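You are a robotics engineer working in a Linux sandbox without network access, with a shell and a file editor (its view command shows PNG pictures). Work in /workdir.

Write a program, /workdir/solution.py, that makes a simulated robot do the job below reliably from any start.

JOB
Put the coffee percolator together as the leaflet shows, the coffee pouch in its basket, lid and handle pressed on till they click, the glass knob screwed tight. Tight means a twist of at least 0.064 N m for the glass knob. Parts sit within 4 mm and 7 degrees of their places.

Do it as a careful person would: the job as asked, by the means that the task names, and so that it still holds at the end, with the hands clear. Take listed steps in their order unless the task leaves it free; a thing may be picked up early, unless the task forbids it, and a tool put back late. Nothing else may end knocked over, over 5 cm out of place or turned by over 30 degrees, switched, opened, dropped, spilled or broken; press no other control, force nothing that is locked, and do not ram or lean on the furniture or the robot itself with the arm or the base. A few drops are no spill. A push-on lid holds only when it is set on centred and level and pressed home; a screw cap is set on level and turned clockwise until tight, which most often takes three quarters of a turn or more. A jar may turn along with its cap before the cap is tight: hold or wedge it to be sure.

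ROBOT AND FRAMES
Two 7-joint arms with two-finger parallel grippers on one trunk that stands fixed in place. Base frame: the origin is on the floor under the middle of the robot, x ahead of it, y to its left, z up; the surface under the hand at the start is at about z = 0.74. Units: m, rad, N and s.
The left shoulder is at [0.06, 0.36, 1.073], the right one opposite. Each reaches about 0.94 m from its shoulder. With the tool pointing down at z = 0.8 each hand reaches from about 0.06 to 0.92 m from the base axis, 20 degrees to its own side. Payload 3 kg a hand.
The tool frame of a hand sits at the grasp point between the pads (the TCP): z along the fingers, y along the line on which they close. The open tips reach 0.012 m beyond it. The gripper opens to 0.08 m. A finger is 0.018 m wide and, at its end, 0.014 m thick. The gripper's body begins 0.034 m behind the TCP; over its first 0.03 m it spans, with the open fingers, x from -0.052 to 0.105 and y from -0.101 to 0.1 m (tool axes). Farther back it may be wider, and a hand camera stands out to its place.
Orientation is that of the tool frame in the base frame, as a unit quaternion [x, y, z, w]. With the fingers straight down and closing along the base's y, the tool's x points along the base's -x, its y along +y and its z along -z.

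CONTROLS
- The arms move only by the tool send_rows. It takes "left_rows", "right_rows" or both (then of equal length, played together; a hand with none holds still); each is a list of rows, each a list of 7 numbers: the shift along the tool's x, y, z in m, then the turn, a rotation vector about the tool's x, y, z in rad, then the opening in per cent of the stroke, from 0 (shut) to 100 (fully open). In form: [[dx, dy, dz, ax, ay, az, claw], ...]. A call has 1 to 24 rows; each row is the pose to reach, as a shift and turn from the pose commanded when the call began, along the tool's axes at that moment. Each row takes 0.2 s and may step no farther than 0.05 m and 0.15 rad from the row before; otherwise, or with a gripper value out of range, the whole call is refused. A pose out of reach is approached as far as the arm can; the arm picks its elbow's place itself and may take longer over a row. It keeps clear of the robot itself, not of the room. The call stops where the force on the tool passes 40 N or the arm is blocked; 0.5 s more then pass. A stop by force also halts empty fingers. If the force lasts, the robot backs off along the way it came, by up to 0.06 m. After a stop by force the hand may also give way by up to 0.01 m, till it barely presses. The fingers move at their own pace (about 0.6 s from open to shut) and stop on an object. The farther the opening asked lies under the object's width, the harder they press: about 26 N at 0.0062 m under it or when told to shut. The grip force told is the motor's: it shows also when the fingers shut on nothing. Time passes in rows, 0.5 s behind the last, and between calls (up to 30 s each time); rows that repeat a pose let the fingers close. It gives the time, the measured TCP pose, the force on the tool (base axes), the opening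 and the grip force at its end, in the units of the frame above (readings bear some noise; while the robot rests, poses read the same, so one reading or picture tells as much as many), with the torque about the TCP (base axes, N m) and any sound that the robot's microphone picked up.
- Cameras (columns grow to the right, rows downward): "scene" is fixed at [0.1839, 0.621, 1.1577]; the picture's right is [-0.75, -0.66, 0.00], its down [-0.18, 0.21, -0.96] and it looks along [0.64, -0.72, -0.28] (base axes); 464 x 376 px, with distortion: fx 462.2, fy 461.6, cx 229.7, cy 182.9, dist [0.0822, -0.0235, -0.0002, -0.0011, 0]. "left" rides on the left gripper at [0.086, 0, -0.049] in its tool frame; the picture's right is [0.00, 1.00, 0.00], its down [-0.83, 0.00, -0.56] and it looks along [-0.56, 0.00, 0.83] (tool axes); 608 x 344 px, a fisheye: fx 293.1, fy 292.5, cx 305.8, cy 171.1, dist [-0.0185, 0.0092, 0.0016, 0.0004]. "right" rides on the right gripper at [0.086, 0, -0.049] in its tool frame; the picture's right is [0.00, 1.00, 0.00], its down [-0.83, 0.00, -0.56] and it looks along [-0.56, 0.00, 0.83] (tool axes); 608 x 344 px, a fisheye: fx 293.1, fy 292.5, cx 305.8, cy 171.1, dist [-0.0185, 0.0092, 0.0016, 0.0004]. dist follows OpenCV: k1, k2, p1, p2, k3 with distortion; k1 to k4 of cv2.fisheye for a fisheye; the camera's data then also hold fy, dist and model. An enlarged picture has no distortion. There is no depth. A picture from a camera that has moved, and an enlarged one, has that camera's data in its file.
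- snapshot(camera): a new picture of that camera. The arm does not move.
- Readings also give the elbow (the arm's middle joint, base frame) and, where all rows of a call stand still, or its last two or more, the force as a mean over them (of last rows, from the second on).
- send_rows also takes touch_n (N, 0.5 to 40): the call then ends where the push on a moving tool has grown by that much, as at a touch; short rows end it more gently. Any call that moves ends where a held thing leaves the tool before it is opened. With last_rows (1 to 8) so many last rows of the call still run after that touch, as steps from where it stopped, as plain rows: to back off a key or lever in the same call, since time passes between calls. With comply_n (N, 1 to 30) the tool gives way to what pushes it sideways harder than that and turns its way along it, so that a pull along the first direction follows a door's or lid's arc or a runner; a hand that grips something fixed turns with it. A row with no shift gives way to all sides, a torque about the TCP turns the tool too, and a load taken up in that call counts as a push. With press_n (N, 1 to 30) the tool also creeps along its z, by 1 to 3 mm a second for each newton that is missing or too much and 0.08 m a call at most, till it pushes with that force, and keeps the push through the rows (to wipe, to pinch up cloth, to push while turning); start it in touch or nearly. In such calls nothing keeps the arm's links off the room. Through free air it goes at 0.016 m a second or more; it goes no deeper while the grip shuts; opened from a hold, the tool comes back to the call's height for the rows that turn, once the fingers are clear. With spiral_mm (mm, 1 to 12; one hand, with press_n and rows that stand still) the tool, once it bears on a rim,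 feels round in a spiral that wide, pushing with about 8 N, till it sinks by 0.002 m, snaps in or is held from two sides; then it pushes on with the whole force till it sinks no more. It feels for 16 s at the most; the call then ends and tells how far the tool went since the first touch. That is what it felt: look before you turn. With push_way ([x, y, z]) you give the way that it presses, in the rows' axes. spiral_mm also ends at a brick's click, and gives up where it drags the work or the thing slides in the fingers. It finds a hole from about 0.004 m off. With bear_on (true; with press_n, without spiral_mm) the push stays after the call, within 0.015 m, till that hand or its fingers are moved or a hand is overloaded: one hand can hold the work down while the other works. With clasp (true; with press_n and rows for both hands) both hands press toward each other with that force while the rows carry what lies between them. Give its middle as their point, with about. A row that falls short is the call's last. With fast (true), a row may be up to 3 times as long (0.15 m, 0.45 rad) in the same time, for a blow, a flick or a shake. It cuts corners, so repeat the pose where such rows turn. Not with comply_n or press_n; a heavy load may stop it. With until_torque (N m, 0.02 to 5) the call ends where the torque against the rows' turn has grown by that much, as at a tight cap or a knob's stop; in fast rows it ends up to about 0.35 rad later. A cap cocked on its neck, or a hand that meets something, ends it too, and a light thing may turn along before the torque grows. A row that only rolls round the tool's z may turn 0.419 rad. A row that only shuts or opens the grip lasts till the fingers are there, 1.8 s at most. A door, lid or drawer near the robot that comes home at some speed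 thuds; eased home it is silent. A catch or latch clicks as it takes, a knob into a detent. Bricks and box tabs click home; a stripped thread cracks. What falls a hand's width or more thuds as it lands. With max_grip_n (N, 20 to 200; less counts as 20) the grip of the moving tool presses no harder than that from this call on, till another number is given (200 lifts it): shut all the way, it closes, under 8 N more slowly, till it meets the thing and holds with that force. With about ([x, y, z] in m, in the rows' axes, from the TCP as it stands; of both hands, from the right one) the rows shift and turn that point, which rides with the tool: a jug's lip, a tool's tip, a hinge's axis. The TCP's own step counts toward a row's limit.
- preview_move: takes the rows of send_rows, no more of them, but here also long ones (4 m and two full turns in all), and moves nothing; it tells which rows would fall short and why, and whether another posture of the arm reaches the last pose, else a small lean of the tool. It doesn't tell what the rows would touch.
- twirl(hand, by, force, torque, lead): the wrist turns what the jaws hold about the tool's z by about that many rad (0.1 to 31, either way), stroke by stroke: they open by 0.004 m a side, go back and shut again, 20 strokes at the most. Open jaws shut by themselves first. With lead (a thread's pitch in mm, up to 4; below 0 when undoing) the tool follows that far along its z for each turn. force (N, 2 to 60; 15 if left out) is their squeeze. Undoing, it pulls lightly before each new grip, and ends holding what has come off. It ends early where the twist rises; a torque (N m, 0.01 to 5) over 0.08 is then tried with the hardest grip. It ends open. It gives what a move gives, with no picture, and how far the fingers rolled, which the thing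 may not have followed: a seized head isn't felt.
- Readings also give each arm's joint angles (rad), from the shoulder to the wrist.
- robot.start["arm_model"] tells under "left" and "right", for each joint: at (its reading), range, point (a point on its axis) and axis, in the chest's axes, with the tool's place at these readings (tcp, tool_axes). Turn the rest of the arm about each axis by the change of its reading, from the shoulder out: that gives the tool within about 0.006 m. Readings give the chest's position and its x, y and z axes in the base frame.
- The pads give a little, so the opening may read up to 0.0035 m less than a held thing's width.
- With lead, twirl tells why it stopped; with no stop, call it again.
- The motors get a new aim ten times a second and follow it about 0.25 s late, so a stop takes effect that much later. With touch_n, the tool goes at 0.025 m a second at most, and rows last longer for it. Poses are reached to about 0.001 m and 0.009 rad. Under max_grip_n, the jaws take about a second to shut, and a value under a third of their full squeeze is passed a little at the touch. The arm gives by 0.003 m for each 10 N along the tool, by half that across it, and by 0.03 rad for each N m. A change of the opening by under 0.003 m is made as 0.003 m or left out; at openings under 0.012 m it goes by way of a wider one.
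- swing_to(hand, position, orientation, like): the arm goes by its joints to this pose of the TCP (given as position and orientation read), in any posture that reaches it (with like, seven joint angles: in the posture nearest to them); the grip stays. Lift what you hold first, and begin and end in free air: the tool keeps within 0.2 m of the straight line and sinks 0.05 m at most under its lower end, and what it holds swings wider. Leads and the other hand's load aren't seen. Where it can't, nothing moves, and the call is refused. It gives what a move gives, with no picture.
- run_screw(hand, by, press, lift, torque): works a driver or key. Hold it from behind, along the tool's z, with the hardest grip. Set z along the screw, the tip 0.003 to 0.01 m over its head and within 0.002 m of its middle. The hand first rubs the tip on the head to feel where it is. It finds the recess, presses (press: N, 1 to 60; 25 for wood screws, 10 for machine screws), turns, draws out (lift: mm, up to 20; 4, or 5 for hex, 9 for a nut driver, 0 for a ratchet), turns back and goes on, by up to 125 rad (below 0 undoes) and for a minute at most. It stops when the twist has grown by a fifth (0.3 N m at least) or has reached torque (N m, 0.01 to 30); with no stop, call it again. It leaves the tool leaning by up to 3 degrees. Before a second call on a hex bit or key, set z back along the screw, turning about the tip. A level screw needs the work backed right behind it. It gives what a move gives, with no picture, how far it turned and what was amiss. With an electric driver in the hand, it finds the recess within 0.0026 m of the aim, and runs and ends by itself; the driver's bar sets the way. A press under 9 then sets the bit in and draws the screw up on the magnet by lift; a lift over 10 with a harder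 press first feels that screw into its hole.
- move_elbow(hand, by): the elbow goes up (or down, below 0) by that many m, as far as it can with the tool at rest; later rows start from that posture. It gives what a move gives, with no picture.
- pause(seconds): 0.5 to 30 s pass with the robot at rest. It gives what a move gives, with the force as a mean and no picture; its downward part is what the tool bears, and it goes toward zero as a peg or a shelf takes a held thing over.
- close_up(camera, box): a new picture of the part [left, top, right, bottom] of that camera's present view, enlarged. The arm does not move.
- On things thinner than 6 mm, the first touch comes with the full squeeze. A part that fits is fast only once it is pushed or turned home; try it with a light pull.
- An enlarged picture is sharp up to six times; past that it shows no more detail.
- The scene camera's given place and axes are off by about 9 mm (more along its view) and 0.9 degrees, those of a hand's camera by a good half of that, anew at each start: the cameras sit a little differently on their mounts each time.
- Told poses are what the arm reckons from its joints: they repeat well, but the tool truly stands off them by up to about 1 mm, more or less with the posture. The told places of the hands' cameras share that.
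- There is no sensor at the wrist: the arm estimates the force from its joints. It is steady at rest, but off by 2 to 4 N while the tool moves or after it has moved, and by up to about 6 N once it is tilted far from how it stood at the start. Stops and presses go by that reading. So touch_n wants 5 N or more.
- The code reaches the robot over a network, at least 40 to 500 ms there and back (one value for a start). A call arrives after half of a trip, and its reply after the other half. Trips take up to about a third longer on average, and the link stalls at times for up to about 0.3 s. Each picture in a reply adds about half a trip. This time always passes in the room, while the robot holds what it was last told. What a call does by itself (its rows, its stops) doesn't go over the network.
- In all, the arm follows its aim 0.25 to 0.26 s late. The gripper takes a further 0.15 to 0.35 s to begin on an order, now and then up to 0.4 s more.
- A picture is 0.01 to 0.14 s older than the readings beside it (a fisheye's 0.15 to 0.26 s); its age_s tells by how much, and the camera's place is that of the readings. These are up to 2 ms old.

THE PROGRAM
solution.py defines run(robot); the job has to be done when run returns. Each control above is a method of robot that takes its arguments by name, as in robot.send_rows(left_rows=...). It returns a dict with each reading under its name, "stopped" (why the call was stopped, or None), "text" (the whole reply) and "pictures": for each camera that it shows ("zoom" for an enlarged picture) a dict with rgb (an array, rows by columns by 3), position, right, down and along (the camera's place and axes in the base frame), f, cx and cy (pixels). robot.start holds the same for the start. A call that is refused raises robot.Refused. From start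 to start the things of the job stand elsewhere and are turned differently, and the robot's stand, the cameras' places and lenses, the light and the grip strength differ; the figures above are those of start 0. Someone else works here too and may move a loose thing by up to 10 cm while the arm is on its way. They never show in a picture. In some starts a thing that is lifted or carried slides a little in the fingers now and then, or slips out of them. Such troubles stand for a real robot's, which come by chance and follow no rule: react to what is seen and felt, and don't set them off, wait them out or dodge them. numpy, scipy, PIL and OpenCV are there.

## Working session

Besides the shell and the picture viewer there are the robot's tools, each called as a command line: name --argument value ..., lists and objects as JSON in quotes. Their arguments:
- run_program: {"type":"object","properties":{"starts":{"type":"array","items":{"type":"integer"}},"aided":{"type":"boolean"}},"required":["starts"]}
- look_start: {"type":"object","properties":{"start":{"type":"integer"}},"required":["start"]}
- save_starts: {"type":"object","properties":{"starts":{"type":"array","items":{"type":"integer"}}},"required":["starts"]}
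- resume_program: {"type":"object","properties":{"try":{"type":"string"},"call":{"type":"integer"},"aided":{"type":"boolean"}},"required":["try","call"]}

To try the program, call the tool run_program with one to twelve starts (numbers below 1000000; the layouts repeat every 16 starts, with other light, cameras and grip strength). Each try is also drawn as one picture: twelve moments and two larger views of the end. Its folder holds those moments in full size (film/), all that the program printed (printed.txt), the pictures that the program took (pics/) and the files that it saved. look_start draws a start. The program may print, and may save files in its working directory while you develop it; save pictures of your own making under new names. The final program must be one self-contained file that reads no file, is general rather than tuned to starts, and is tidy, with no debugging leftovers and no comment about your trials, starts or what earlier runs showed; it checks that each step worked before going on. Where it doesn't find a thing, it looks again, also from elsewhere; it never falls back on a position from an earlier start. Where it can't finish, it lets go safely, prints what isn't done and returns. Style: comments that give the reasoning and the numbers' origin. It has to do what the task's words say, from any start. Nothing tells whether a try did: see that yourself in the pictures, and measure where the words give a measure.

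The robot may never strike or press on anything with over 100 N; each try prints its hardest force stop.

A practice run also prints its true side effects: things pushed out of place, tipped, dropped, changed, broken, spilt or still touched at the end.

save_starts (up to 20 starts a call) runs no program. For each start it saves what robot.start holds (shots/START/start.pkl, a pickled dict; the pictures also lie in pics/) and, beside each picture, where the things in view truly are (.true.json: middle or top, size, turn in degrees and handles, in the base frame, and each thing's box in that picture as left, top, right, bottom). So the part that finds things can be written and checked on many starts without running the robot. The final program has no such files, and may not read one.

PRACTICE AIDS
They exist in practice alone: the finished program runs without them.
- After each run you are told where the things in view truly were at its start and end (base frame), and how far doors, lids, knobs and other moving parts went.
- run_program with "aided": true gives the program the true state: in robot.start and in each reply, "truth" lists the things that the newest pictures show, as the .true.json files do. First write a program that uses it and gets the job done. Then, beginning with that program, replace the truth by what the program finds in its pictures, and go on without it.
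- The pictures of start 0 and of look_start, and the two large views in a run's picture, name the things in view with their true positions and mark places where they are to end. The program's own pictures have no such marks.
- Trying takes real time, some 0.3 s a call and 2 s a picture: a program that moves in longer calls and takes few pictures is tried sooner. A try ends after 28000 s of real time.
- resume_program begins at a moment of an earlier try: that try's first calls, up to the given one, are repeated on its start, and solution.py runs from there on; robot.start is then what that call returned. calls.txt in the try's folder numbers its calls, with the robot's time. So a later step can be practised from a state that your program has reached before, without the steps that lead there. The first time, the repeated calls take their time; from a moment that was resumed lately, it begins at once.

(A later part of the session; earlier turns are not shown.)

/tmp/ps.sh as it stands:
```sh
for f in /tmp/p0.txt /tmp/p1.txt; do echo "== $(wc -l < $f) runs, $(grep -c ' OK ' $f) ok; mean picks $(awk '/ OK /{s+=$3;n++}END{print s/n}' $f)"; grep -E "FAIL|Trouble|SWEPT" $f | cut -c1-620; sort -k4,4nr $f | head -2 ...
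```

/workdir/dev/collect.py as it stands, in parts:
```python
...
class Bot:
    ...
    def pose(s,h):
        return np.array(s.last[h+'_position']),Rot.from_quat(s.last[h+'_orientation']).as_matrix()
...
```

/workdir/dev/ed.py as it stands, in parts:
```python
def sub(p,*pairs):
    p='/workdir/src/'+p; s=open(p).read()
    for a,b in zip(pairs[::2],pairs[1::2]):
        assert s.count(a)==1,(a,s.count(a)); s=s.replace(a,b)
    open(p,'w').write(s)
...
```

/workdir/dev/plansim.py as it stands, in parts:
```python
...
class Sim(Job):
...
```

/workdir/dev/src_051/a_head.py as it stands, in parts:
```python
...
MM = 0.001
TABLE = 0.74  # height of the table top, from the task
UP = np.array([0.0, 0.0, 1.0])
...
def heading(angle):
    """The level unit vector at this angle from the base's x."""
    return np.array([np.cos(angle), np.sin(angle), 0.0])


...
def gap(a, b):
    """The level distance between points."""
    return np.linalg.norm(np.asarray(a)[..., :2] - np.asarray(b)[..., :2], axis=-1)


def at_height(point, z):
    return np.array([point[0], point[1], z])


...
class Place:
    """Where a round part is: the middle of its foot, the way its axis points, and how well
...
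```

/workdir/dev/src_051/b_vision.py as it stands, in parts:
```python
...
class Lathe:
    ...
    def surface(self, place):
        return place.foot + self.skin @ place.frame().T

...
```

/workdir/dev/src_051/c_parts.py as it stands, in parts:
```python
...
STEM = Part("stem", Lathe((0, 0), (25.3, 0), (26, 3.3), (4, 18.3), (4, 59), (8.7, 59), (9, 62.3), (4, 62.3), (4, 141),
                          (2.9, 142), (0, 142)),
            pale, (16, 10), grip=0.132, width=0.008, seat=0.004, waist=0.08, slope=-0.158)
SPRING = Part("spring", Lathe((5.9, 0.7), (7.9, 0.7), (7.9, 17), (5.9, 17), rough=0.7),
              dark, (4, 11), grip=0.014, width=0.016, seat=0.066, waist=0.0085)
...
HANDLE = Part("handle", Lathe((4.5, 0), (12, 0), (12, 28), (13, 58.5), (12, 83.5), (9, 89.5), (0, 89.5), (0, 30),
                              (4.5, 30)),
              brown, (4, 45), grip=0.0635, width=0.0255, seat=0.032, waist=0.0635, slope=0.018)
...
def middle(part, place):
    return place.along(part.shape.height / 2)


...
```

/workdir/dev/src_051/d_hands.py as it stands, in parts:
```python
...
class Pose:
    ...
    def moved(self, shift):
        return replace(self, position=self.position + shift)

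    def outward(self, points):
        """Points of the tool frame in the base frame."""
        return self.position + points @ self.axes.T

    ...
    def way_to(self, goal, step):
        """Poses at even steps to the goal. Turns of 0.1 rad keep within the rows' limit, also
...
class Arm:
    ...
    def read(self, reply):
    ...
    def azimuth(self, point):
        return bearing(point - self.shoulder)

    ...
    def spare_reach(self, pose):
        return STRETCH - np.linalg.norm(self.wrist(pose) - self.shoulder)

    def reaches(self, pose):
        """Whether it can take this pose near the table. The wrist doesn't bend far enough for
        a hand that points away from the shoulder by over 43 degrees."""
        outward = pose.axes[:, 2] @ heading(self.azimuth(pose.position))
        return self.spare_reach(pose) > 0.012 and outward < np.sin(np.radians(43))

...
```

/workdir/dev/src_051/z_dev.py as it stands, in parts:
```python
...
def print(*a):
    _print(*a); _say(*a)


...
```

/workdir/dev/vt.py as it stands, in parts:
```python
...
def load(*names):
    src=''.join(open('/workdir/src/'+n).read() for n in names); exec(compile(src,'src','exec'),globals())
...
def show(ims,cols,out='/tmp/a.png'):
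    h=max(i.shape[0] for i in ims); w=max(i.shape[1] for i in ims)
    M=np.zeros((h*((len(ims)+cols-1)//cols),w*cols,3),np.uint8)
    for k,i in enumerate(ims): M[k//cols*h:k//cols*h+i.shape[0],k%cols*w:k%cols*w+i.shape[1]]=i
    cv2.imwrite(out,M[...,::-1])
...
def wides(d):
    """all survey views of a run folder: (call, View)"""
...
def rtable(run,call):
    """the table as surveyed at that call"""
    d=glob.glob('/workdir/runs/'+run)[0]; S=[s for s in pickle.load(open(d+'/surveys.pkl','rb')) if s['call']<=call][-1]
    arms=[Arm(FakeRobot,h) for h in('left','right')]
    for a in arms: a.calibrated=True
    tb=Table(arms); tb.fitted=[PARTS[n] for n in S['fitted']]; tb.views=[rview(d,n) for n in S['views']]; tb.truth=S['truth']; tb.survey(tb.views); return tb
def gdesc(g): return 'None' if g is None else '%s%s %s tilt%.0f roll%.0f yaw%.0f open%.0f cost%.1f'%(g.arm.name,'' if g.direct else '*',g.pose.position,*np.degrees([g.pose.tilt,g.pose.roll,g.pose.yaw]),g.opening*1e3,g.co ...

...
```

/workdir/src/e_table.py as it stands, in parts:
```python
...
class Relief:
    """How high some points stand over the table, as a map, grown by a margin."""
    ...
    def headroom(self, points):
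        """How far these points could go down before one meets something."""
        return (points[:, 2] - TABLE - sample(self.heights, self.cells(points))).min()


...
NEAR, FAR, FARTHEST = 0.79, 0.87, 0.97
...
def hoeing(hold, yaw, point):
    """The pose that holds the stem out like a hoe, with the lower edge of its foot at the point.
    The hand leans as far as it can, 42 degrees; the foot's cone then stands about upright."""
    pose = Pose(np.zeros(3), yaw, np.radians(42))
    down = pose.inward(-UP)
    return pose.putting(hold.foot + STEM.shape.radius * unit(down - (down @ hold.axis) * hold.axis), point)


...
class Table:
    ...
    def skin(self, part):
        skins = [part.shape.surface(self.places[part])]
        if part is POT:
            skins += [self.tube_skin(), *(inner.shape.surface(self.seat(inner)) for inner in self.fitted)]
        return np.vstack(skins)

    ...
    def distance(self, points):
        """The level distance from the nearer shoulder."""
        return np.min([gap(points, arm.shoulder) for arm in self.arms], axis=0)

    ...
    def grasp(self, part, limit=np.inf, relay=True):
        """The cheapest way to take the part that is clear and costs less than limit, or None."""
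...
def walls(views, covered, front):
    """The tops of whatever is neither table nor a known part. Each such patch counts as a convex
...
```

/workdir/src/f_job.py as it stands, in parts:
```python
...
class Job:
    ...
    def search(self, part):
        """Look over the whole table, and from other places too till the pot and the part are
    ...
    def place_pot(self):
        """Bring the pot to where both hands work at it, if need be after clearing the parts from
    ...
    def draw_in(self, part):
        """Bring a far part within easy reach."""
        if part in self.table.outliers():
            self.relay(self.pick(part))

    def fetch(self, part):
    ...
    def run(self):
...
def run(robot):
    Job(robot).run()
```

```bash
cd /workdir && grep REACH runs/056_start210/dev.txt | cut -c1-200
```

```text
[27 245s] REACH left 0 42 0 0.012 d 0.892 err [-0.7 -0.2  0.2] [-0.  2. -2.] [0.049, 1.339, 0.002, 0.852, 0.007, 0.216, -0.007]
[29 249s] REACH left 0 42 0 0.005 d 0.899 err [0.4 0.2 0.1] [-2. -3.  3.] [0.052, 1.415, -0.005, 0.703, 0.003, 0.293, -0.003]
[31 253s] REACH left 0 42 0 0.002 d 0.902 err [ 0.  -0.5  0.3] [-0. -0. -2.] [0.051, 1.459, 0.002, 0.623, 0.005, 0.325, -0.005]
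[37 274s] REACH left 3.141592653589793 -42 0 0.012 d 0.892 err [ 0.3  0.4 -0.1] [ 1. -3. -2.] [-0.147, 1.4, 0.372, 0.784, -0.696, 0.291, -2.81]
[39 280s] REACH left 3.141592653589793 -42 0 0.005 d 0.899 err [-0.7 -0.4 -0.4] [-1. -3. -2.] [-0.126, 1.459, 0.394, 0.672, -0.665, 0.339, -2.866]
[41 283s] REACH left 3.141592653589793 -42 0 0.002 d 0.902 err [-0.5 -0.3 -1.4] [-1. -3. -2.] [-0.105, 1.511, 0.41, 0.578, -0.634, 0.375, -2.915]
[48 307s] REACH left 3.141592653589793 -34 0.2 0.012 d 0.882 err [ 0.3 -0.  -0.7] [-3. -4. -0.] [-0.229, 1.391, 0.548, 0.813, -0.468, 0.445, -3.037]
[50 311s] REACH left 3.141592653589793 -34 0.2 0.005 d 0.889 err [-0.7 -0.5 -1. ] [-2.  5. -2.] [-0.192, 1.449, 0.56, 0.686, -0.449, 0.513, -3.072]
[52 315s] REACH left 3.141592653589793 -34 0.2 0.002 d 0.892 err [-0.   0.3 -0.4] [ 4. -3.  2.] [-0.173, 1.48, 0.56, 0.62, -0.435, 0.529, -3.084]
[59 337s] REACH left 0 34 -0.2 0.012 d 0.882 err [-0.5 -0.1 -2.4] [ 0. -5.  2.] [0.0, 1.312, 0.089, 0.827, 0.264, 0.428, -0.199]
[61 341s] REACH left 0 34 -0.2 0.005 d 0.889 err [ 0.3 -0.5 -0.2] [-0. -1.  2.] [0.005, 1.382, 0.084, 0.693, 0.239, 0.487, -0.171]
[63 344s] REACH left 0 34 -0.2 0.002 d 0.892 err [ 0.6 -0.1 -0.7] [ 2. -1.  1.] [0.007, 1.433, 0.087, 0.6, 0.22, 0.529, -0.154]
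[69 362s] REACH left 0 0 0 0.012 d 0.795 err [ 0.9 -0.1 -0.3] [ 2. -4. -0.] [0.037, 1.147, 0.028, 0.817, -0.028, 1.182, 0.01]
[71 365s] REACH left 0 0 0 0.005 d 0.802 err [-0.2  0.5 -1. ] [ 2. -2. -0.] [0.038, 1.206, 0.026, 0.712, -0.024, 1.225, 0.009]
[74 369s] REACH left 0 0 0 0.002 d 0.805 err [0.6 0.6 0.9] [2. 4. 0.] [0.04, 1.239, 0.024, 0.644, -0.024, 1.253, 0.007]
[80 387s] REACH right 0 42 0 0.012 d 0.892 err [0.7 0.2 0.2] [-3.  2. -3.] [0.014, 1.349, -0.024, 0.831, 0.03, 0.227, -0.007]
[82 391s] REACH right 0 42 0 0.005 d 0.899 err [-0.8  0.2  0.4] [-3. -3.  3.] [0.009, 1.401, -0.016, 0.726, 0.03, 0.283, -0.01]
[84 395s] REACH right 0 42 0 0.002 d 0.902 err [0.6 0.3 1. ] [4. 3. 0.] [0.003, 1.463, -0.009, 0.618, 0.024, 0.325, -0.017]
[90 417s] REACH right 3.141592653589793 -42 0 0.012 d 0.892 err [-0.1  0.   0.2] [-3.  3.  1.] [-0.195, 1.396, 0.372, 0.785, -0.693, 0.302, -2.81]
[92 420s] REACH right 3.141592653589793 -42 0 0.005 d 0.899 err [-0.1 -0.4 -0.4] [ 3. -3. -3.] [-0.178, 1.466, 0.405, 0.665, -0.656, 0.342, -2.885]
[94 425s] REACH right 3.141592653589793 -42 0 0.002 d 0.902 err [0.2 0.  0.5] [-3. -2. -3.] [-0.154, 1.51, 0.412, 0.574, -0.627, 0.38, -2.918]
[101 448s] REACH right 3.141592653589793 -34 0.2 0.012 d 0.882 err [0.1 0.  0.3] [ 4. -2. -2.] [-0.093, 1.325, 0.195, 0.801, -0.672, 0.478, -2.791]
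[103 452s] REACH right 3.141592653589793 -34 0.2 0.005 d 0.889 err [-0.6 -0.3  1. ] [-5. -0. -5.] [-0.079, 1.388, 0.208, 0.682, -0.642, 0.531, -2.831]
[105 456s] REACH right 3.141592653589793 -34 0.2 0.002 d 0.892 err [-0.7 -0.2 -0.6] [3. 2. 2.] [-0.068, 1.436, 0.215, 0.599, -0.621, 0.564, -2.871]
[112 478s] REACH right 0 34 -0.2 0.012 d 0.882 err [-0.1  0.2  0.7] [6. 2. 1.] [0.051, 1.304, -0.091, 0.838, -0.26, 0.419, 0.195]
[116 484s] REACH right 0 34 -0.2 0.005 d 0.889 err [0.7 0.2 0.4] [ 3. -9. -6.] [0.047, 1.393, -0.089, 0.67, -0.236, 0.51, 0.168]
[118 488s] REACH right 0 34 -0.2 0.002 d 0.892 err [-0.3 -0.3 -0.7] [ 2. -2. -6.] [0.049, 1.419, -0.096, 0.627, -0.223, 0.518, 0.159]
[124 507s] REACH right 0 0 0 0.012 d 0.795 err [0.4 0.8 0.3] [ 2. -0. -2.] [-0.012, 1.136, 0.028, 0.834, -0.028, 1.169, 0.009]
[126 510s] REACH right 0 0 0 0.005 d 0.802 err [ 0.2 -0.8 -1.1] [ 2. -2. -2.] [-0.01, 1.215, 0.024, 0.696, -0.026, 1.234, 0.005]
[128 513s] REACH right 0 0 0 0.002 d 0.805 err [-0.1  0.5 -0.2] [2. 0. 6.] [-0.009, 1.251, 0.026, 0.623, -0.021, 1.267, 0.003]
```

```bash
cd /workdir && cat > /tmp/e.py <<'EOF'
exec(open('/workdir/dev/ed.py').read())
sub('d_hands.py','return self.spare_reach(pose) > 0.012 and outward','return self.spare_reach(pose) > 5 * MM and outward')
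EOF
python3 /tmp/e.py && ./build.sh dev && cat > /tmp/two.py <<'EOF'
import sys
sys.argv=['x','0','0']
src=open('/workdir/dev/plansim.py').read().split("if __name__")[0]
exec(src)
import builtins
for seed,part,xy in ((207,HANDLE,(0.924,0.036)),(210,SPRING,(0.916,0.045))):
    j=Sim(seed%16,'plain'); q=j.world.places[part]; j.world.places[part]=q.moved(at_height(xy,0)-at_height(middle(part,q),0))
    print('d',j.world.distance(middle(part,j.world.places[part])), 'leaflet front', j.world.walls[(abs(j.world.walls[:,1]-xy[1])<.03)&(j.world.walls[:,0]>.8)][:,0].min())
    j.run(); print(*j.out)
EOF
python3 /tmp/two.py; (python3 dev/plansim.py 0 32 far > /tmp/p0.txt & python3 dev/plansim.py 32 64 far > /tmp/p1.txt; wait; bash /tmp/ps.sh) 2>&1 | cut -c1-330
```

```text
1981 solution.py
== 32 runs, 24 ok; mean picks 10.5
2 FAIL Not fitted: spring, basket, pouch, plate, lid, knob, handle. 3 44s pot:r1 ->pot(0.65,-0.49) MOVED spr(0.918,0.047)d0.913 pot:r1 ->pot(0.65,-0.09) ste:l0 Trouble: no hand gets at the spring.
5 FAIL Not fitted: spring, basket, pouch, plate, lid, knob, handle. 2 22s pot:r1 ->pot(0.63,0.06) MOVED spr(0.885,0.059)d0.878 ste:l0 Trouble: no hand gets at the spring.
8 FAIL Not fitted: spring, basket, pouch, plate, lid, knob, handle. 1 21s MOVED spr(0.894,-0.085)d0.878 ste:l0 Trouble: no hand gets at the spring.
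13 FAIL Not fitted: pouch, plate, lid, knob, handle. 4 16s pot:r0 ->pot(0.66,0.01) MOVED pou(0.896,0.065)d0.886 ste:l0 spr:l0 bas:l0 Trouble: no hand gets at the pouch.
15 OK 14 21s pot:r1 ->pot(0.61,-0.16) MOVED han(0.895,0.038)d0.895 ste:l2 ->ste(0.79,0.14) han:l*18 ->han(0.87,0.03) han:l*16 ->han(0.86,0.01) han:l*13 ->han(0.69,0.06) ste:l1 spr:r0 bas:l0 pou:l0 pla:r1 lid:r1 kno:r*9 ->kno(0.77,-0.18) kno:r1 han:r1 Trouble: there is no room to set the handle down.
16 FAIL Not fitted: handle. 10 31s MOVED bas(0.885,0.062)d0.877 bas:l*12 ->bas(0.65,0.10) MOVED pou(0.925,0.220)d0.877 ste:l0 ->ste(0.75,0.18) pou:l*14 ->pou(0.82,0.26) MOVED han(0.902,-0.035)d0.902 ste:l0 spr:l3 bas:l1 pou:l1 pla:r0 lid:r0 kno:r0 Trouble: no hand gets at the handle.
18 FAIL Not fitted: spring, basket, pouch, plate, lid, knob, handle. 3 48s pot:r1 ->pot(0.65,-0.49) MOVED spr(0.899,0.028)d0.902 pot:r1 ->pot(0.65,-0.09) ste:l0 Trouble: no hand gets at the spring.
21 FAIL Not fitted: spring, basket, pouch, plate, lid, knob, handle. 2 25s pot:r1 ->pot(0.63,0.06) MOVED spr(0.872,0.018)d0.881 ste:l0 Trouble: no hand gets at the spring.
24 FAIL Not fitted: spring, basket, pouch, plate, lid, knob, handle. 1 23s MOVED spr(0.904,-0.105)d0.882 ste:l0 Trouble: no hand gets at the spring.
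15 OK 14 21s pot:r1 ->pot(0.61,-0.16) MOVED han(0.895,0.038)d0.895 ste:l2 ->ste(0.79,0.14) han:l*18 ->han(0.87,0.03) han:l*16 ->han(0.86,0.01) han:l*13 ->han(0.69,0.06) ste:l1 spr:r0 bas:l0 pou:l0 pla:r1 lid:r1 kno:r*9 ->kno(0.77,-0.18) kno:r1 han:r1 Trouble: there is no room to set the handle down.
31 OK 13 13s pot:r1 ->pot(0.61,-0.16) MOVED han(0.872,0.020)d0.880 ste:l2 ->ste(0.78,0.10) han:l*27 ->han(0.61,0.03) ste:l0 spr:r0 bas:l0 pou:l0 pla:r1 lid:r1 kno:r*9 ->kno(0.77,-0.18) kno:r1 han:r*8 ->han(0.63,0.03) han:r1
== 32 runs, 22 ok; mean picks 10.0909
32 FAIL Not fitted: handle. 10 33s MOVED bas(0.884,0.055)d0.878 bas:l*14 ->bas(0.65,0.10) MOVED pou(0.929,0.216)d0.881 ste:l0 ->ste(0.75,0.18) pou:l*16 ->pou(0.82,0.26) MOVED han(0.871,0.011)d0.883 ste:l0 spr:l3 bas:l1 pou:l1 pla:r0 lid:r0 kno:r0 Trouble: no hand gets at the handle.
34 FAIL Not fitted: spring, basket, pouch, plate, lid, knob, handle. 3 45s pot:r1 ->pot(0.65,-0.49) MOVED spr(0.894,-0.016)d0.903 pot:r1 ->pot(0.65,-0.09) ste:l0 Trouble: no hand gets at the spring.
37 FAIL Not fitted: spring, basket, pouch, plate, lid, knob, handle. 2 22s pot:r1 ->pot(0.63,0.06) MOVED spr(0.877,0.027)d0.882 ste:l0 Trouble: no hand gets at the spring.
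40 FAIL Not fitted: spring, basket, pouch, plate, lid, knob, handle. 1 16s MOVED spr(0.911,-0.105)d0.888 ste:l0 Trouble: no hand gets at the spring.
47 FAIL Not fitted: handle. 9 35s pot:r1 ->pot(0.61,-0.16) MOVED han(0.909,0.019)d0.915 ste:l2 spr:r0 bas:l0 pou:l0 pla:r1 lid:r1 kno:r*9 ->kno(0.77,-0.18) kno:r1 Trouble: no hand gets at the handle.
48 FAIL Not fitted: handle. 8 28s MOVED bas(0.880,0.045)d0.878 bas:l*14 ->bas(0.65,0.10) MOVED pou(0.83,0.19) MOVED han(0.905,-0.004)d0.917 ste:l0 spr:l3 bas:l1 pou:l2 pla:r0 lid:r0 kno:r0 Trouble: no hand gets at the handle.
50 FAIL Not fitted: spring, basket, pouch, plate, lid, knob, handle. 3 50s pot:r1 ->pot(0.65,-0.49) MOVED spr(0.912,0.032)d0.913 pot:r1 ->pot(0.65,-0.09) ste:l0 Trouble: no hand gets at the spring.
53 FAIL Not fitted: spring, basket, pouch, plate, lid, knob, handle. 2 18s pot:r1 ->pot(0.63,0.06) MOVED spr(0.875,0.014)d0.886 ste:l0 Trouble: no hand gets at the spring.
56 FAIL Not fitted: spring, basket, pouch, plate, lid, knob, handle. 1 22s MOVED spr(0.903,-0.106)d0.881 ste:l0 Trouble: no hand gets at the spring.
61 OK 11 18s pot:r0 ->pot(0.66,0.01) MOVED pou(0.893,0.079)d0.879 ste:l0 spr:l0 bas:l0 pot:r1 ->pot(0.70,-0.02) pou:l*16 ->pou(0.79,0.14) pou:l1 pla:r0 lid:r0 kno:r0 han:r0 Trouble: no hand gets at the pouch.
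63 FAIL Not fitted: handle. 9 34s pot:r1 ->pot(0.61,-0.16) MOVED han(0.916,0.019)d0.921 ste:l2 spr:r0 bas:l0 pou:l0 pla:r1 lid:r1 kno:r*9 ->kno(0.77,-0.18) kno:r1 Trouble: no hand gets at the handle.
61 OK 11 18s pot:r0 ->pot(0.66,0.01) MOVED pou(0.893,0.079)d0.879 ste:l0 spr:l0 bas:l0 pot:r1 ->pot(0.70,-0.02) pou:l*16 ->pou(0.79,0.14) pou:l1 pla:r0 lid:r0 kno:r0 han:r0 Trouble: no hand gets at the pouch.
45 OK 11 9s pot:r0 ->pot(0.66,0.01) MOVED pou(0.889,0.076)d0.876 ste:l0 ->ste(0.77,0.20) pou:l*14 ->pou(0.70,-0.16) ste:l0 spr:l0 bas:l0 pou:r0 pla:r0 lid:r0 kno:r0 han:r0Traceback (most recent call last):
  File "/tmp/two.py", line 8, in <module>
    print('d',j.world.distance(middle(part,j.world.places[part])), 'leaflet front', j.world.walls[(abs(j.world.walls[:,1]-xy[1])<.03)&(j.world.walls[:,0]>.8)][:,0].min())
                                                                                    ~~~~~~~~~~~~~~~~~~~~~~~~~~~~~~~~~~~~~~~~~~~~~~~~~~~~~~~~~~~~~~~~~~~~~~~~~~~~~~~~~~~^^
    return umr_minimum(a, axis, None, out, keepdims, initial, where)
ValueError: zero-size array to reduction operation minimum which has no identity
```

```bash
cd /workdir && cat > /tmp/e.py <<'EOF'
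exec(open('/workdir/dev/ed.py').read())
sub('f_job.py','''        """Bring a far part within easy reach."""
''','''        """Bring a far part within easy reach."""
        if self.place_pot():
            self.search(part)
''')
EOF
python3 /tmp/e.py && ./build.sh dev && sed -i "s/, 'leaflet front'.*$/)/" /tmp/two.py && python3 /tmp/two.py; python3 - <<'EOF'
import pickle,numpy as np
W=pickle.load(open('/workdir/dev/walls.pkl','rb'))
for k in sorted(W):
    w=W[k]; w=w[(w[:,0]>.8)&(abs(w[:,1])<.3)]
    print(k,[ (round(y,2), round(w[abs(w[:,1]-y)<.02][:,0].min(),3) if (abs(w[:,1]-y)<.02).any() else None) for y in (-.2,-.1,0,.1,.2)])
EOF
```

```text
1983 solution.py
d 0.9227524044942934
Trouble: no hand gets at the handle.
Trouble: no hand gets at the handle.
Trouble: no hand gets at the handle.
Trouble: no hand gets at the handle.
Trouble: no hand gets at the handle.
Trouble: no hand gets at the handle.
Trouble: no hand gets at the handle.
Trouble: no hand gets at the handle.
Trouble: no hand gets at the handle.
Trouble: no hand gets at the handle.
Trouble: no hand gets at the handle.
Trouble: no hand gets at the handle.
Trouble: no hand gets at the handle.
Trouble: no hand gets at the handle.
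Trouble: no hand gets at the handle.
Trouble: no hand gets at the handle.
Trouble: no hand gets at the handle.
Trouble: no hand gets at the handle.
Trouble: no hand gets at the handle.
Trouble: no hand gets at the handle.
Trouble: no hand gets at the handle.
Trouble: no hand gets at the handle.
Trouble: no hand gets at the handle.
Trouble: no hand gets at the handle.
Not fitted: handle.
pot:r1 ->pot(0.61,-0.16) ste:l2 spr:r0 bas:l0 pou:l0 pla:r1 lid:r1 kno:r*9 ->kno(0.77,-0.18) kno:r1
d 0.9121189615395572
Trouble: no hand gets at the spring.
Trouble: no hand gets at the spring.
Trouble: no hand gets at the spring.
Trouble: no hand gets at the spring.
Trouble: no hand gets at the spring.
Trouble: no hand gets at the spring.
Trouble: no hand gets at the spring.
Trouble: no hand gets at the spring.
Trouble: no hand gets at the spring.
Trouble: no hand gets at the spring.
Trouble: no hand gets at the spring.
Trouble: no hand gets at the spring.
Trouble: no hand gets at the spring.
Trouble: no hand gets at the spring.
Trouble: no hand gets at the spring.
Trouble: no hand gets at the spring.
Trouble: no hand gets at the spring.
Trouble: no hand gets at the spring.
Trouble: no hand gets at the spring.
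Trouble: no hand gets at the spring.
Trouble: no hand gets at the spring.
Trouble: no hand gets at the spring.
Trouble: no hand gets at the spring.
Trouble: no hand gets at the spring.
Not fitted: spring, basket, pouch, plate, lid, knob, handle.
ste:l0
1 [(-0.2, np.float64(0.926)), (-0.1, np.float64(0.92)), (0, np.float64(0.908)), (0.1, np.float64(0.908)), (0.2, np.float64(0.914))]
3 [(-0.2, np.float64(0.986)), (-0.1, np.float64(0.974)), (0, np.float64(0.962)), (0.1, np.float64(0.95)), (0.2, None)]
4 [(-0.2, np.float64(0.944)), (-0.1, np.float64(0.956)), (0, None), (0.1, None), (0.2, None)]
5 [(-0.2, np.float64(0.914)), (-0.1, np.float64(0.908)), (0, np.float64(0.908)), (0.1, np.float64(0.914)), (0.2, None)]
7 [(-0.2, np.float64(0.884)), (-0.1, np.float64(0.878)), (0, np.float64(0.878)), (0.1, None), (0.2, None)]
8 [(-0.2, np.float64(0.938)), (-0.1, np.float64(0.944)), (0, np.float64(0.944)), (0.1, None), (0.2, None)]
9 [(-0.2, np.float64(0.932)), (-0.1, np.float64(0.938)), (0, np.float64(0.956)), (0.1, np.float64(0.974)), (0.2, np.float64(0.992))]
11 [(-0.2, None), (-0.1, np.float64(0.944)), (0, np.float64(0.932)), (0.1, np.float64(0.926)), (0.2, np.float64(0.926))]
12 [(-0.2, np.float64(1.004)), (-0.1, np.float64(0.986)), (0, np.float64(0.968)), (0.1, np.float64(0.95)), (0.2, np.float64(0.992))]
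13 [(-0.2, np.float64(0.95)), (-0.1, np.float64(0.95)), (0, np.float64(0.95)), (0.1, np.float64(0.95)), (0.2, np.float64(0.956))]
14 [(-0.2, np.float64(0.944)), (-0.1, np.float64(0.932)), (0, np.float64(0.926)), (0.1, np.float64(0.92)), (0.2, np.float64(0.986))]
15 [(-0.2, np.float64(0.95)), (-0.1, np.float64(0.938)), (0, np.float64(0.938)), (0.1, None), (0.2, None)]
```

```bash
cd /workdir && cat dev/svtest.py dev/vt.py; ls runs/052_start207/pics | tail -8; ls runs/052_start210/pics | tail -8; ls runs | tr '\n' ' '; df -h /workdir | tail -1
```

```text
"""svtest.py pattern k n [max views]: run the survey on the saved view sets and compare with the truth"""
exec(open('/workdir/dev/vt.py').read())
k,n=int(sys.argv[2]),int(sys.argv[3]); most=int(sys.argv[4]) if len(sys.argv)>4 else 4
J=[(d,s) for pat in sys.argv[1].split(',') for d in sorted(glob.glob('/workdir/runs/'+pat)) for s in pickle.load(open(d+'/surveys.pkl','rb')) if len(s['views'])<=most]
for d,s in J[k::n]:
    t0=time.time(); tb=rtable(d.split('/')[-1],s['call']); out=[]
    for p in (POT,*STEPS):
        t=[t for nm,t in s['truth'].items() if nm.endswith(p.name) and 'burner' not in nm]
        if p in tb.fitted or not t: continue
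        if p not in tb.places: out.append(p.name+' MISSING'); continue
        q=tb.places[p]; e=gap(middle(p,q),t[0]['centre'])*1e3
        out.append('%s %.2f%s%s'%(p.name[:3],q.match,'L'*bool(q.lies() and p is not HANDLE),' !!!(%.3f,%.3f)'%tuple(middle(p,q)[:2]) if e>18 else ''))
    print(d.split('/')[-1].replace('start',''),s['call'],'%.0fs'%(time.time()-t0),' | '.join(out),flush=True)
import sys,pickle,glob,time,re
import numpy as np,cv2
np.set_printoptions(precision=4,suppress=True,linewidth=170)
def load(*names):
    src=''.join(open('/workdir/src/'+n).read() for n in names); exec(compile(src,'src','exec'),globals())
import os
load(*sorted(f for f in os.listdir('/workdir/src') if re.match(r'[a-y]_.*\.py$',f)))
def draw(view,items,size=608,tag=''):
    k=size/view.picture['rgb'].shape[1]
    im=cv2.resize(view.picture['rgb'],None,fx=k,fy=k,interpolation=cv2.INTER_CUBIC if k>1 else cv2.INTER_AREA)
    for shape,place,*scr in items:
        P,W=visible_edges(view,shape,place,7*view.pixel_size(place.foot)/k,scr[0] if scr else ())
        if not len(P): continue
        f,n,s=view.nearest_edges(P,W,1.8)
        for u,ss in zip(view.pixels(P),s):
            cv2.circle(im,tuple(np.round(((u+.5)*k-.5)*16).astype(int).tolist()),10,(0,255,0) if ss>.25 else (255,0,0),-1,cv2.LINE_AA,4)
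    cv2.putText(im,tag,(4,16),0,0.5,(255,255,0)); return im
def show(ims,cols,out='/tmp/a.png'):
    h=max(i.shape[0] for i in ims); w=max(i.shape[1] for i in ims)
    M=np.zeros((h*((len(ims)+cols-1)//cols),w*cols,3),np.uint8)
    for k,i in enumerate(ims): M[k//cols*h:k//cols*h+i.shape[0],k%cols*w:k%cols*w+i.shape[1]]=i
    cv2.imwrite(out,M[...,::-1])
def truth(e,k):
    return [t for t in e['r']['truth'] if t['name'].endswith(k) and 'burner' not in t['name']][0]
def log(run): return pickle.load(open(glob.glob('/workdir/runs/'+run)[0]+'/log.pkl','rb'))
class FakeRobot:
    start=pickle.load(open('/workdir/shots/0/start.pkl','rb'))
def mkview(e,mount=np.zeros(6)):
    a=Arm(FakeRobot,e['cam']); a.read(e['r']); return View(e['pic'],mount,hand_screen(a.pose,a.width))
def layout(s):
    import json
    T={}
    for f in glob.glob(f'/workdir/shots/{s%16}/pics/*.true.json'):
        for t in json.load(open(f))['things']: T[t['name']]=t
    return T
def tplace(part,T):
    t=[t for n,t in T.items() if n.endswith(part.name) and 'burner' not in n][0]; c=np.array(t['centre']); a=np.radians(t['yaw'])
    if part is HANDLE: return Place(c+heading(a)*.0455,-heading(a))
    if part is POT: return Place(at_height(c+.002*heading(a),TABLE),UP,a)
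    return Place(at_height(c,TABLE),UP)
import json
def entries(pat):
    for d in sorted(glob.glob('/workdir/runs/'+pat)):
        if not os.path.exists(d+'/log.pkl'): continue
        for e in pickle.load(open(d+'/log.pkl','rb')): e['dir']=d; yield e
def eview(e):
    k=sum(1 for l in open(e['dir']+'/calls.txt') if 'close_up' in l and int(l.split()[0])<=e['call'])
    f=sorted(glob.glob(e['dir']+'/pics/*_zoom.png'),key=lambda f:int(f.split('/')[-1].split('_')[0]))[k-1][:-4]; j=json.load(open(f+'.json'))
    pic={k:np.array(j[k]) for k in('position','right','down','along','f','cx','cy')}; pic['rgb']=cv2.imread(f+'.png')[...,::-1].copy()
    p,a,w,m,_,_=e['arms'][e['arm']]; return View(pic,m,hand_screen(Pose(p,*a),w))
def epose(e):
    p,a,*_=e['arms'][e['arm']]; return Pose(p,*a)
PARTS={p.name:p for p in (POT,*STEPS)}
def wides(d):
    """all survey views of a run folder: (call, View)"""
    d=glob.glob('/workdir/runs/'+d)[0]; txt=open(d+('/dev.txt' if os.path.exists(d+'/dev.txt') else '/printed.txt')).read(); M={}
    for m in re.finditer(r'\[(\d+) \d+s\] calibrated (\w+) \[([^\]]*)\]',txt): M[m.group(2)]=(int(m.group(1)),np.array(m.group(3).split(),float)/1e3)
    calls=[int(l.split()[0]) for l in open(d+'/calls.txt') if 'close_up' in l]
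    F=sorted(glob.glob(d+'/pics/*_zoom.png'),key=lambda f:int(f.split('/')[-1].split('_')[0])); out=[]
    for c,f in zip(calls,F):
        j=json.load(open(f[:-4]+'.json'))
        if j['position'][2]<1.10 or abs(j['right'][1])<.99 or j['f']>600: continue
        pic={k:np.array(j[k]) for k in('position','right','down','along','f','cx','cy')}; pic['rgb']=cv2.imread(f)[...,::-1].copy()
        R=np.array([pic[k] for k in('right','down','along')]).T@CAMERA_AXES; y,r,p=Rotation.from_matrix(R).as_euler('ZXY')
        pose=Pose(pic['position']-R@CAMERA,y,wrap(np.pi-p),r); h='left' if pic['position'][1]>-.06 else 'right'
        out.append((c,View(pic,M[h][1] if h in M and c>M[h][0] else np.zeros(6),hand_screen(pose,.03))))
    return out
def dsurvey(tb): return ' | '.join('%s %.2f (%.3f,%.3f)%s'%(p.name,q.match,*middle(p,q)[:2],' lies %.0f %.0f'%(np.degrees(bearing(q.axis)),np.degrees(np.arcsin(q.axis[2]))) if q.lies() else '') for p,q in tb.places.items())
def rview(d,note):
    call,pos,ang,w,m=note
    C=[int(l.split()[0]) for l in open(d+'/calls.txt') if 'close_up' in l]
    F=sorted(glob.glob(d+'/pics/*_zoom.png'),key=lambda f:int(f.split('/')[-1].split('_')[0])); miss=len(C)-len(F)
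    f=F[C.index(call+(C[miss] if miss else 0))-miss][:-4]; j=json.load(open(f+'.json'))
    pic={k:np.array(j[k]) for k in('position','right','down','along','f','cx','cy')}; pic['rgb']=cv2.imread(f+'.png')[...,::-1].copy()
    return View(pic,m,hand_screen(Pose(pos,*ang),w))
def rtable(run,call):
    """the table as surveyed at that call"""
    d=glob.glob('/workdir/runs/'+run)[0]; S=[s for s in pickle.load(open(d+'/surveys.pkl','rb')) if s['call']<=call][-1]
    arms=[Arm(FakeRobot,h) for h in('left','right')]
    for a in arms: a.calibrated=True
    tb=Table(arms); tb.fitted=[PARTS[n] for n in S['fitted']]; tb.views=[rview(d,n) for n in S['views']]; tb.truth=S['truth']; tb.survey(tb.views); return tb
def gdesc(g): return 'None' if g is None else '%s%s %s tilt%.0f roll%.0f yaw%.0f open%.0f cost%.1f'%(g.arm.name,'' if g.direct else '*',g.pose.position,*np.degrees([g.pose.tilt,g.pose.roll,g.pose.yaw]),g.opening*1e3,g.cost)

def eview(e):
    p,a,w,m,_,_=e['arms'][e['arm']]; return rview(e['dir'],(e['call'],p,a,w,m))
977_zoom.json
977_zoom.png
984_zoom.json
984_zoom.png
987_zoom.json
987_zoom.png
992_zoom.json
992_zoom.png
955_zoom.json
955_zoom.png
957_zoom.json
957_zoom.png
961_zoom.json
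961_zoom.png
962_zoom.json
962_zoom.png
002_start0 003_start0 004_start0 005_start10 006_start26 007_start26 008_start26 009_start26 010_start26 011_start26 012_start26 013_start26 014_start26 015_start0 015_start15 015_start2 015_start6 016_start17 016_start19 016_start20 016_start21 016_start23 016_start24 016_start25 016_start27 016_start28 016_start29 016_start30 016_start31 017_start12 018_start12 019_start0 019_start1 019_start3 019_start4 019_start5 019_start6 020_start100 020_start101 020_start102 020_start103 020_start104 020_start105 020_start106 020_start107 020_start108 020_start109 020_start110 020_start111 021_start0 021_start1 021_start2 021_start3 021_start4 021_start5 022_start4 023_start4 024_start4 025_start4 026_start10 026_start11 026_start12 026_start13 026_start14 026_start15 026_start3 026_start4 026_start6 026_start7 026_start8 026_start9 027_start12 028_start12 029_start12 030_start32 030_start33 030_start34 030_start35 030_start36 030_start37 030_start39 030_start40 030_start41 030_start43 030_start45 030_start47 031_start32 032_start32 033_start34 034_start34 035_start34 036_start34 037_start34 038_start34 039_start34 040_start16 040_start18 040_start22 040_start32 040_start38 040_start42 040_start44 040_start46 040_start49 040_start51 040_start53 040_start55 041_start38 042_start38 043_start38 044_start38 045_start38 046_start38 047_start38 048_start38 049_start38 050_start38 051_start56 051_start57 051_start58 051_start59 051_start60 051_start61 051_start62 051_start63 051_start64 051_start65 051_start66 051_start67 052_start200 052_start201 052_start202 052_start203 052_start204 052_start205 052_start206 052_start207 052_start208 052_start209 052_start210 052_start211 053_start207 053_start210 054_start210 055_start207 056_start210 /dev/vda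        252G  6.8G   75G   9% /
```

```bash
cd /workdir && cat > /tmp/w.py <<'EOF'
exec(open('/workdir/dev/vt.py').read())
W=pickle.load(open('/workdir/dev/walls.pkl','rb'))
for k,run in ((0,'051_start64'),(2,'053_start210'),(6,'040_start38'),(10,'051_start58')):
    S=pickle.load(open('/workdir/runs/'+run+'/surveys.pkl','rb'))
    tb=rtable(run,S[1]['call']); W[k]=w=tb.walls; w=w[(w[:,0]>.8)&(abs(w[:,1])<.3)]
    print(k,[ (round(y,2), round(float(w[abs(w[:,1]-y)<.02][:,0].min()),3) if (abs(w[:,1]-y)<.02).any() else None) for y in (-.2,-.1,0,.1,.2)])
pickle.dump(W,open('/workdir/dev/walls.pkl','wb'))
ims=[]
for r in ('052_start207','052_start210'):
    V=wides(r)[-4:]
    ims.append(cv2.resize(V[1][1].picture['rgb'],(640,640)))
show(ims,2)
EOF
python3 /tmp/w.py; python3 /tmp/two.py | uniq -c
```

```text
0 [(-0.2, None), (-0.1, 0.944), (0, 0.95), (0.1, 0.962), (0.2, 0.974)]
2 [(-0.2, 0.914), (-0.1, 0.938), (0, 0.962), (0.1, 0.986), (0.2, None)]
6 [(-0.2, 0.938), (-0.1, 0.95), (0, 0.962), (0.1, None), (0.2, None)]
10 [(-0.2, 0.992), (-0.1, 0.974), (0, 0.956), (0.1, 0.938), (0.2, 1.046)]
      1 d 0.9227524044942934
     24 Trouble: no hand gets at the handle.
      1 Not fitted: handle.
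      1 pot:r1 ->pot(0.61,-0.16) ste:l2 spr:r0 bas:l0 pou:l0 pla:r1 lid:r1 kno:r*9 ->kno(0.77,-0.18) kno:r1
      1 d 0.9121189615395572
     24 Trouble: no hand gets at the spring.
      1 Not fitted: spring, basket, pouch, plate, lid, knob, handle.
      1 ste:l0
```

View /tmp/a.png

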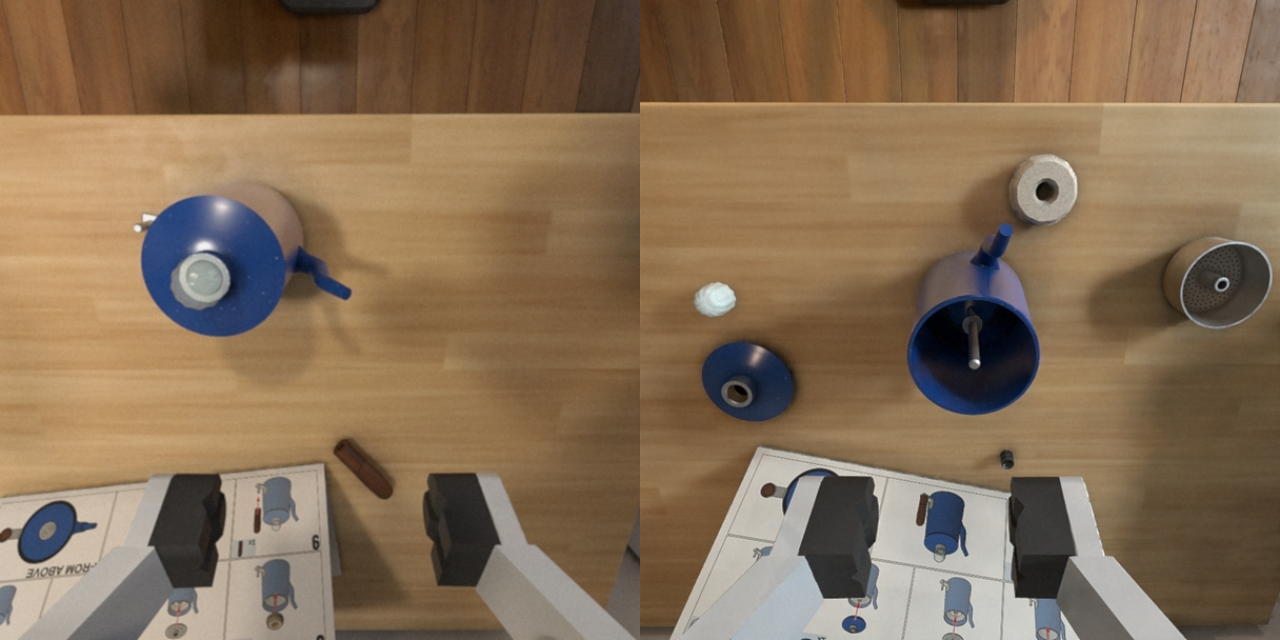

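```bash
cd /workdir && cat > /tmp/dbg.py <<'EOF'
import sys
src=open('/workdir/dev/plansim.py').read().split("if __name__")[0]
exec(src)
for seed,part,xy in ((207,HANDLE,(0.924,0.036)),(210,SPRING,(0.916,0.045))):
    j=Sim(seed%16,'plain'); q=j.world.places[part]; j.world.places[part]=q.moved(at_height(xy,0)-at_height(middle(part,q),0))
    for a in j.arms: a.calibrated=True
    j.search(part); j.place_pot(); j.search(part); self=j.table; arm=j.left
    print(part.name, j.out, 'stem grasp', gdesc(self.grasp(STEM,relay=False)))
    centre = at_height(middle(part, self.places[part]), TABLE + 5 * MM)
    hold = Place(STEM.grip * UP, -UP); hoe = STEM.shape.surface(hold)
    own = Relief(self.skin(part), 2 * MM)
    R={'walls':Relief(self.walls,5*MM), **{p.name:Relief(self.skin(p),5*MM) for p in self.places if p not in (part,STEM)}}
    for d in (0,.2,-.2,.4,-.4,.6,-.6,.8,-.8):
        yaw=arm.azimuth(centre)+d
        outs=np.arange(0, 0.2, 2 * MM)
        k,start = next((out,pose) for out in outs for pose in [hoeing(hold, yaw, centre + out * heading(yaw))] if own.headroom(pose.outward(hoe)) > 0)
        end = hoeing(hold, yaw, centre - (gap(centre, arm.shoulder) - FAR + 0.04) * heading(yaw))
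        way=end.way_to(start,.01)
        print(' ',d,'out',k,'spare %.3f'%arm.spare_reach(start),arm.reaches(start),{n:(round(min(r.headroom(arm.skin(p,STEM.width)) for p in way),3),round(min(r.headroom(p.outward(hoe)) for p in way),3)) for n,r in R.items() if min(r.headroom(np.vstack([arm.skin(p,STEM.width),p.outward(hoe)])) for p in way)<=0})
EOF
python3 /tmp/dbg.py | sed 's/np.float64//g'
```

```text
handle ['pot:r1', '->pot(0.61,-0.16)'] stem grasp left [0.792 0.07  0.872] tilt0 roll0 yaw-22 open24 cost1.5
  0 out 0.032 spare 0.027 True {'walls': ((0.088), (-0.239))}
  0.2 out 0.04 spare 0.017 True {'walls': ((0.088), (-0.021))}
  -0.2 out 0.028 spare 0.029 True {'walls': ((0.088), (-0.243))}
  0.4 out 0.048 spare 0.003 False {}
  -0.4 out 0.024 spare 0.025 True {'walls': ((0.088), (-0.243))}
  0.6 out 0.054 spare -0.013 False {'walls': ((-0.105), (0.005))}
  -0.6 out 0.024 spare 0.010 True {'walls': ((0.088), (-0.241))}
  0.8 out 0.058 spare -0.031 False {'walls': ((-0.127), (0.005))}
  -0.8 out 0.024 spare -0.011 False {'walls': ((0.088), (-0.237))}
spring [] stem grasp left [0.767 0.091 0.872] tilt0 roll0 yaw-21 open24 cost0.0
  0 out 0.018000000000000002 spare 0.051 True {'walls': ((0.088), (-0.01))}
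  0.2 out 0.018000000000000002 spare 0.049 True {'walls': ((0.088), (-0.011)), 'pot': ((-0.01), (0.005))}
  -0.2 out 0.018000000000000002 spare 0.049 True {'walls': ((0.088), (-0.013))}
  0.4 out 0.018000000000000002 spare 0.040 True {'walls': ((0.088), (-0.012)), 'pot': ((-0.01), (0.005))}
  -0.4 out 0.018000000000000002 spare 0.040 True {'walls': ((0.088), (-0.006))}
  0.6 out 0.018000000000000002 spare 0.025 True {'walls': ((0.088), (-0.003)), 'pot': ((-0.055), (0.005))}
  -0.6 out 0.018000000000000002 spare 0.025 True {}
  0.8 out 0.018000000000000002 spare 0.003 False {'walls': ((0.088), (-0.005)), 'pot': ((-0.055), (0.005))}
  -0.8 out 0.018000000000000002 spare 0.003 False {}
```

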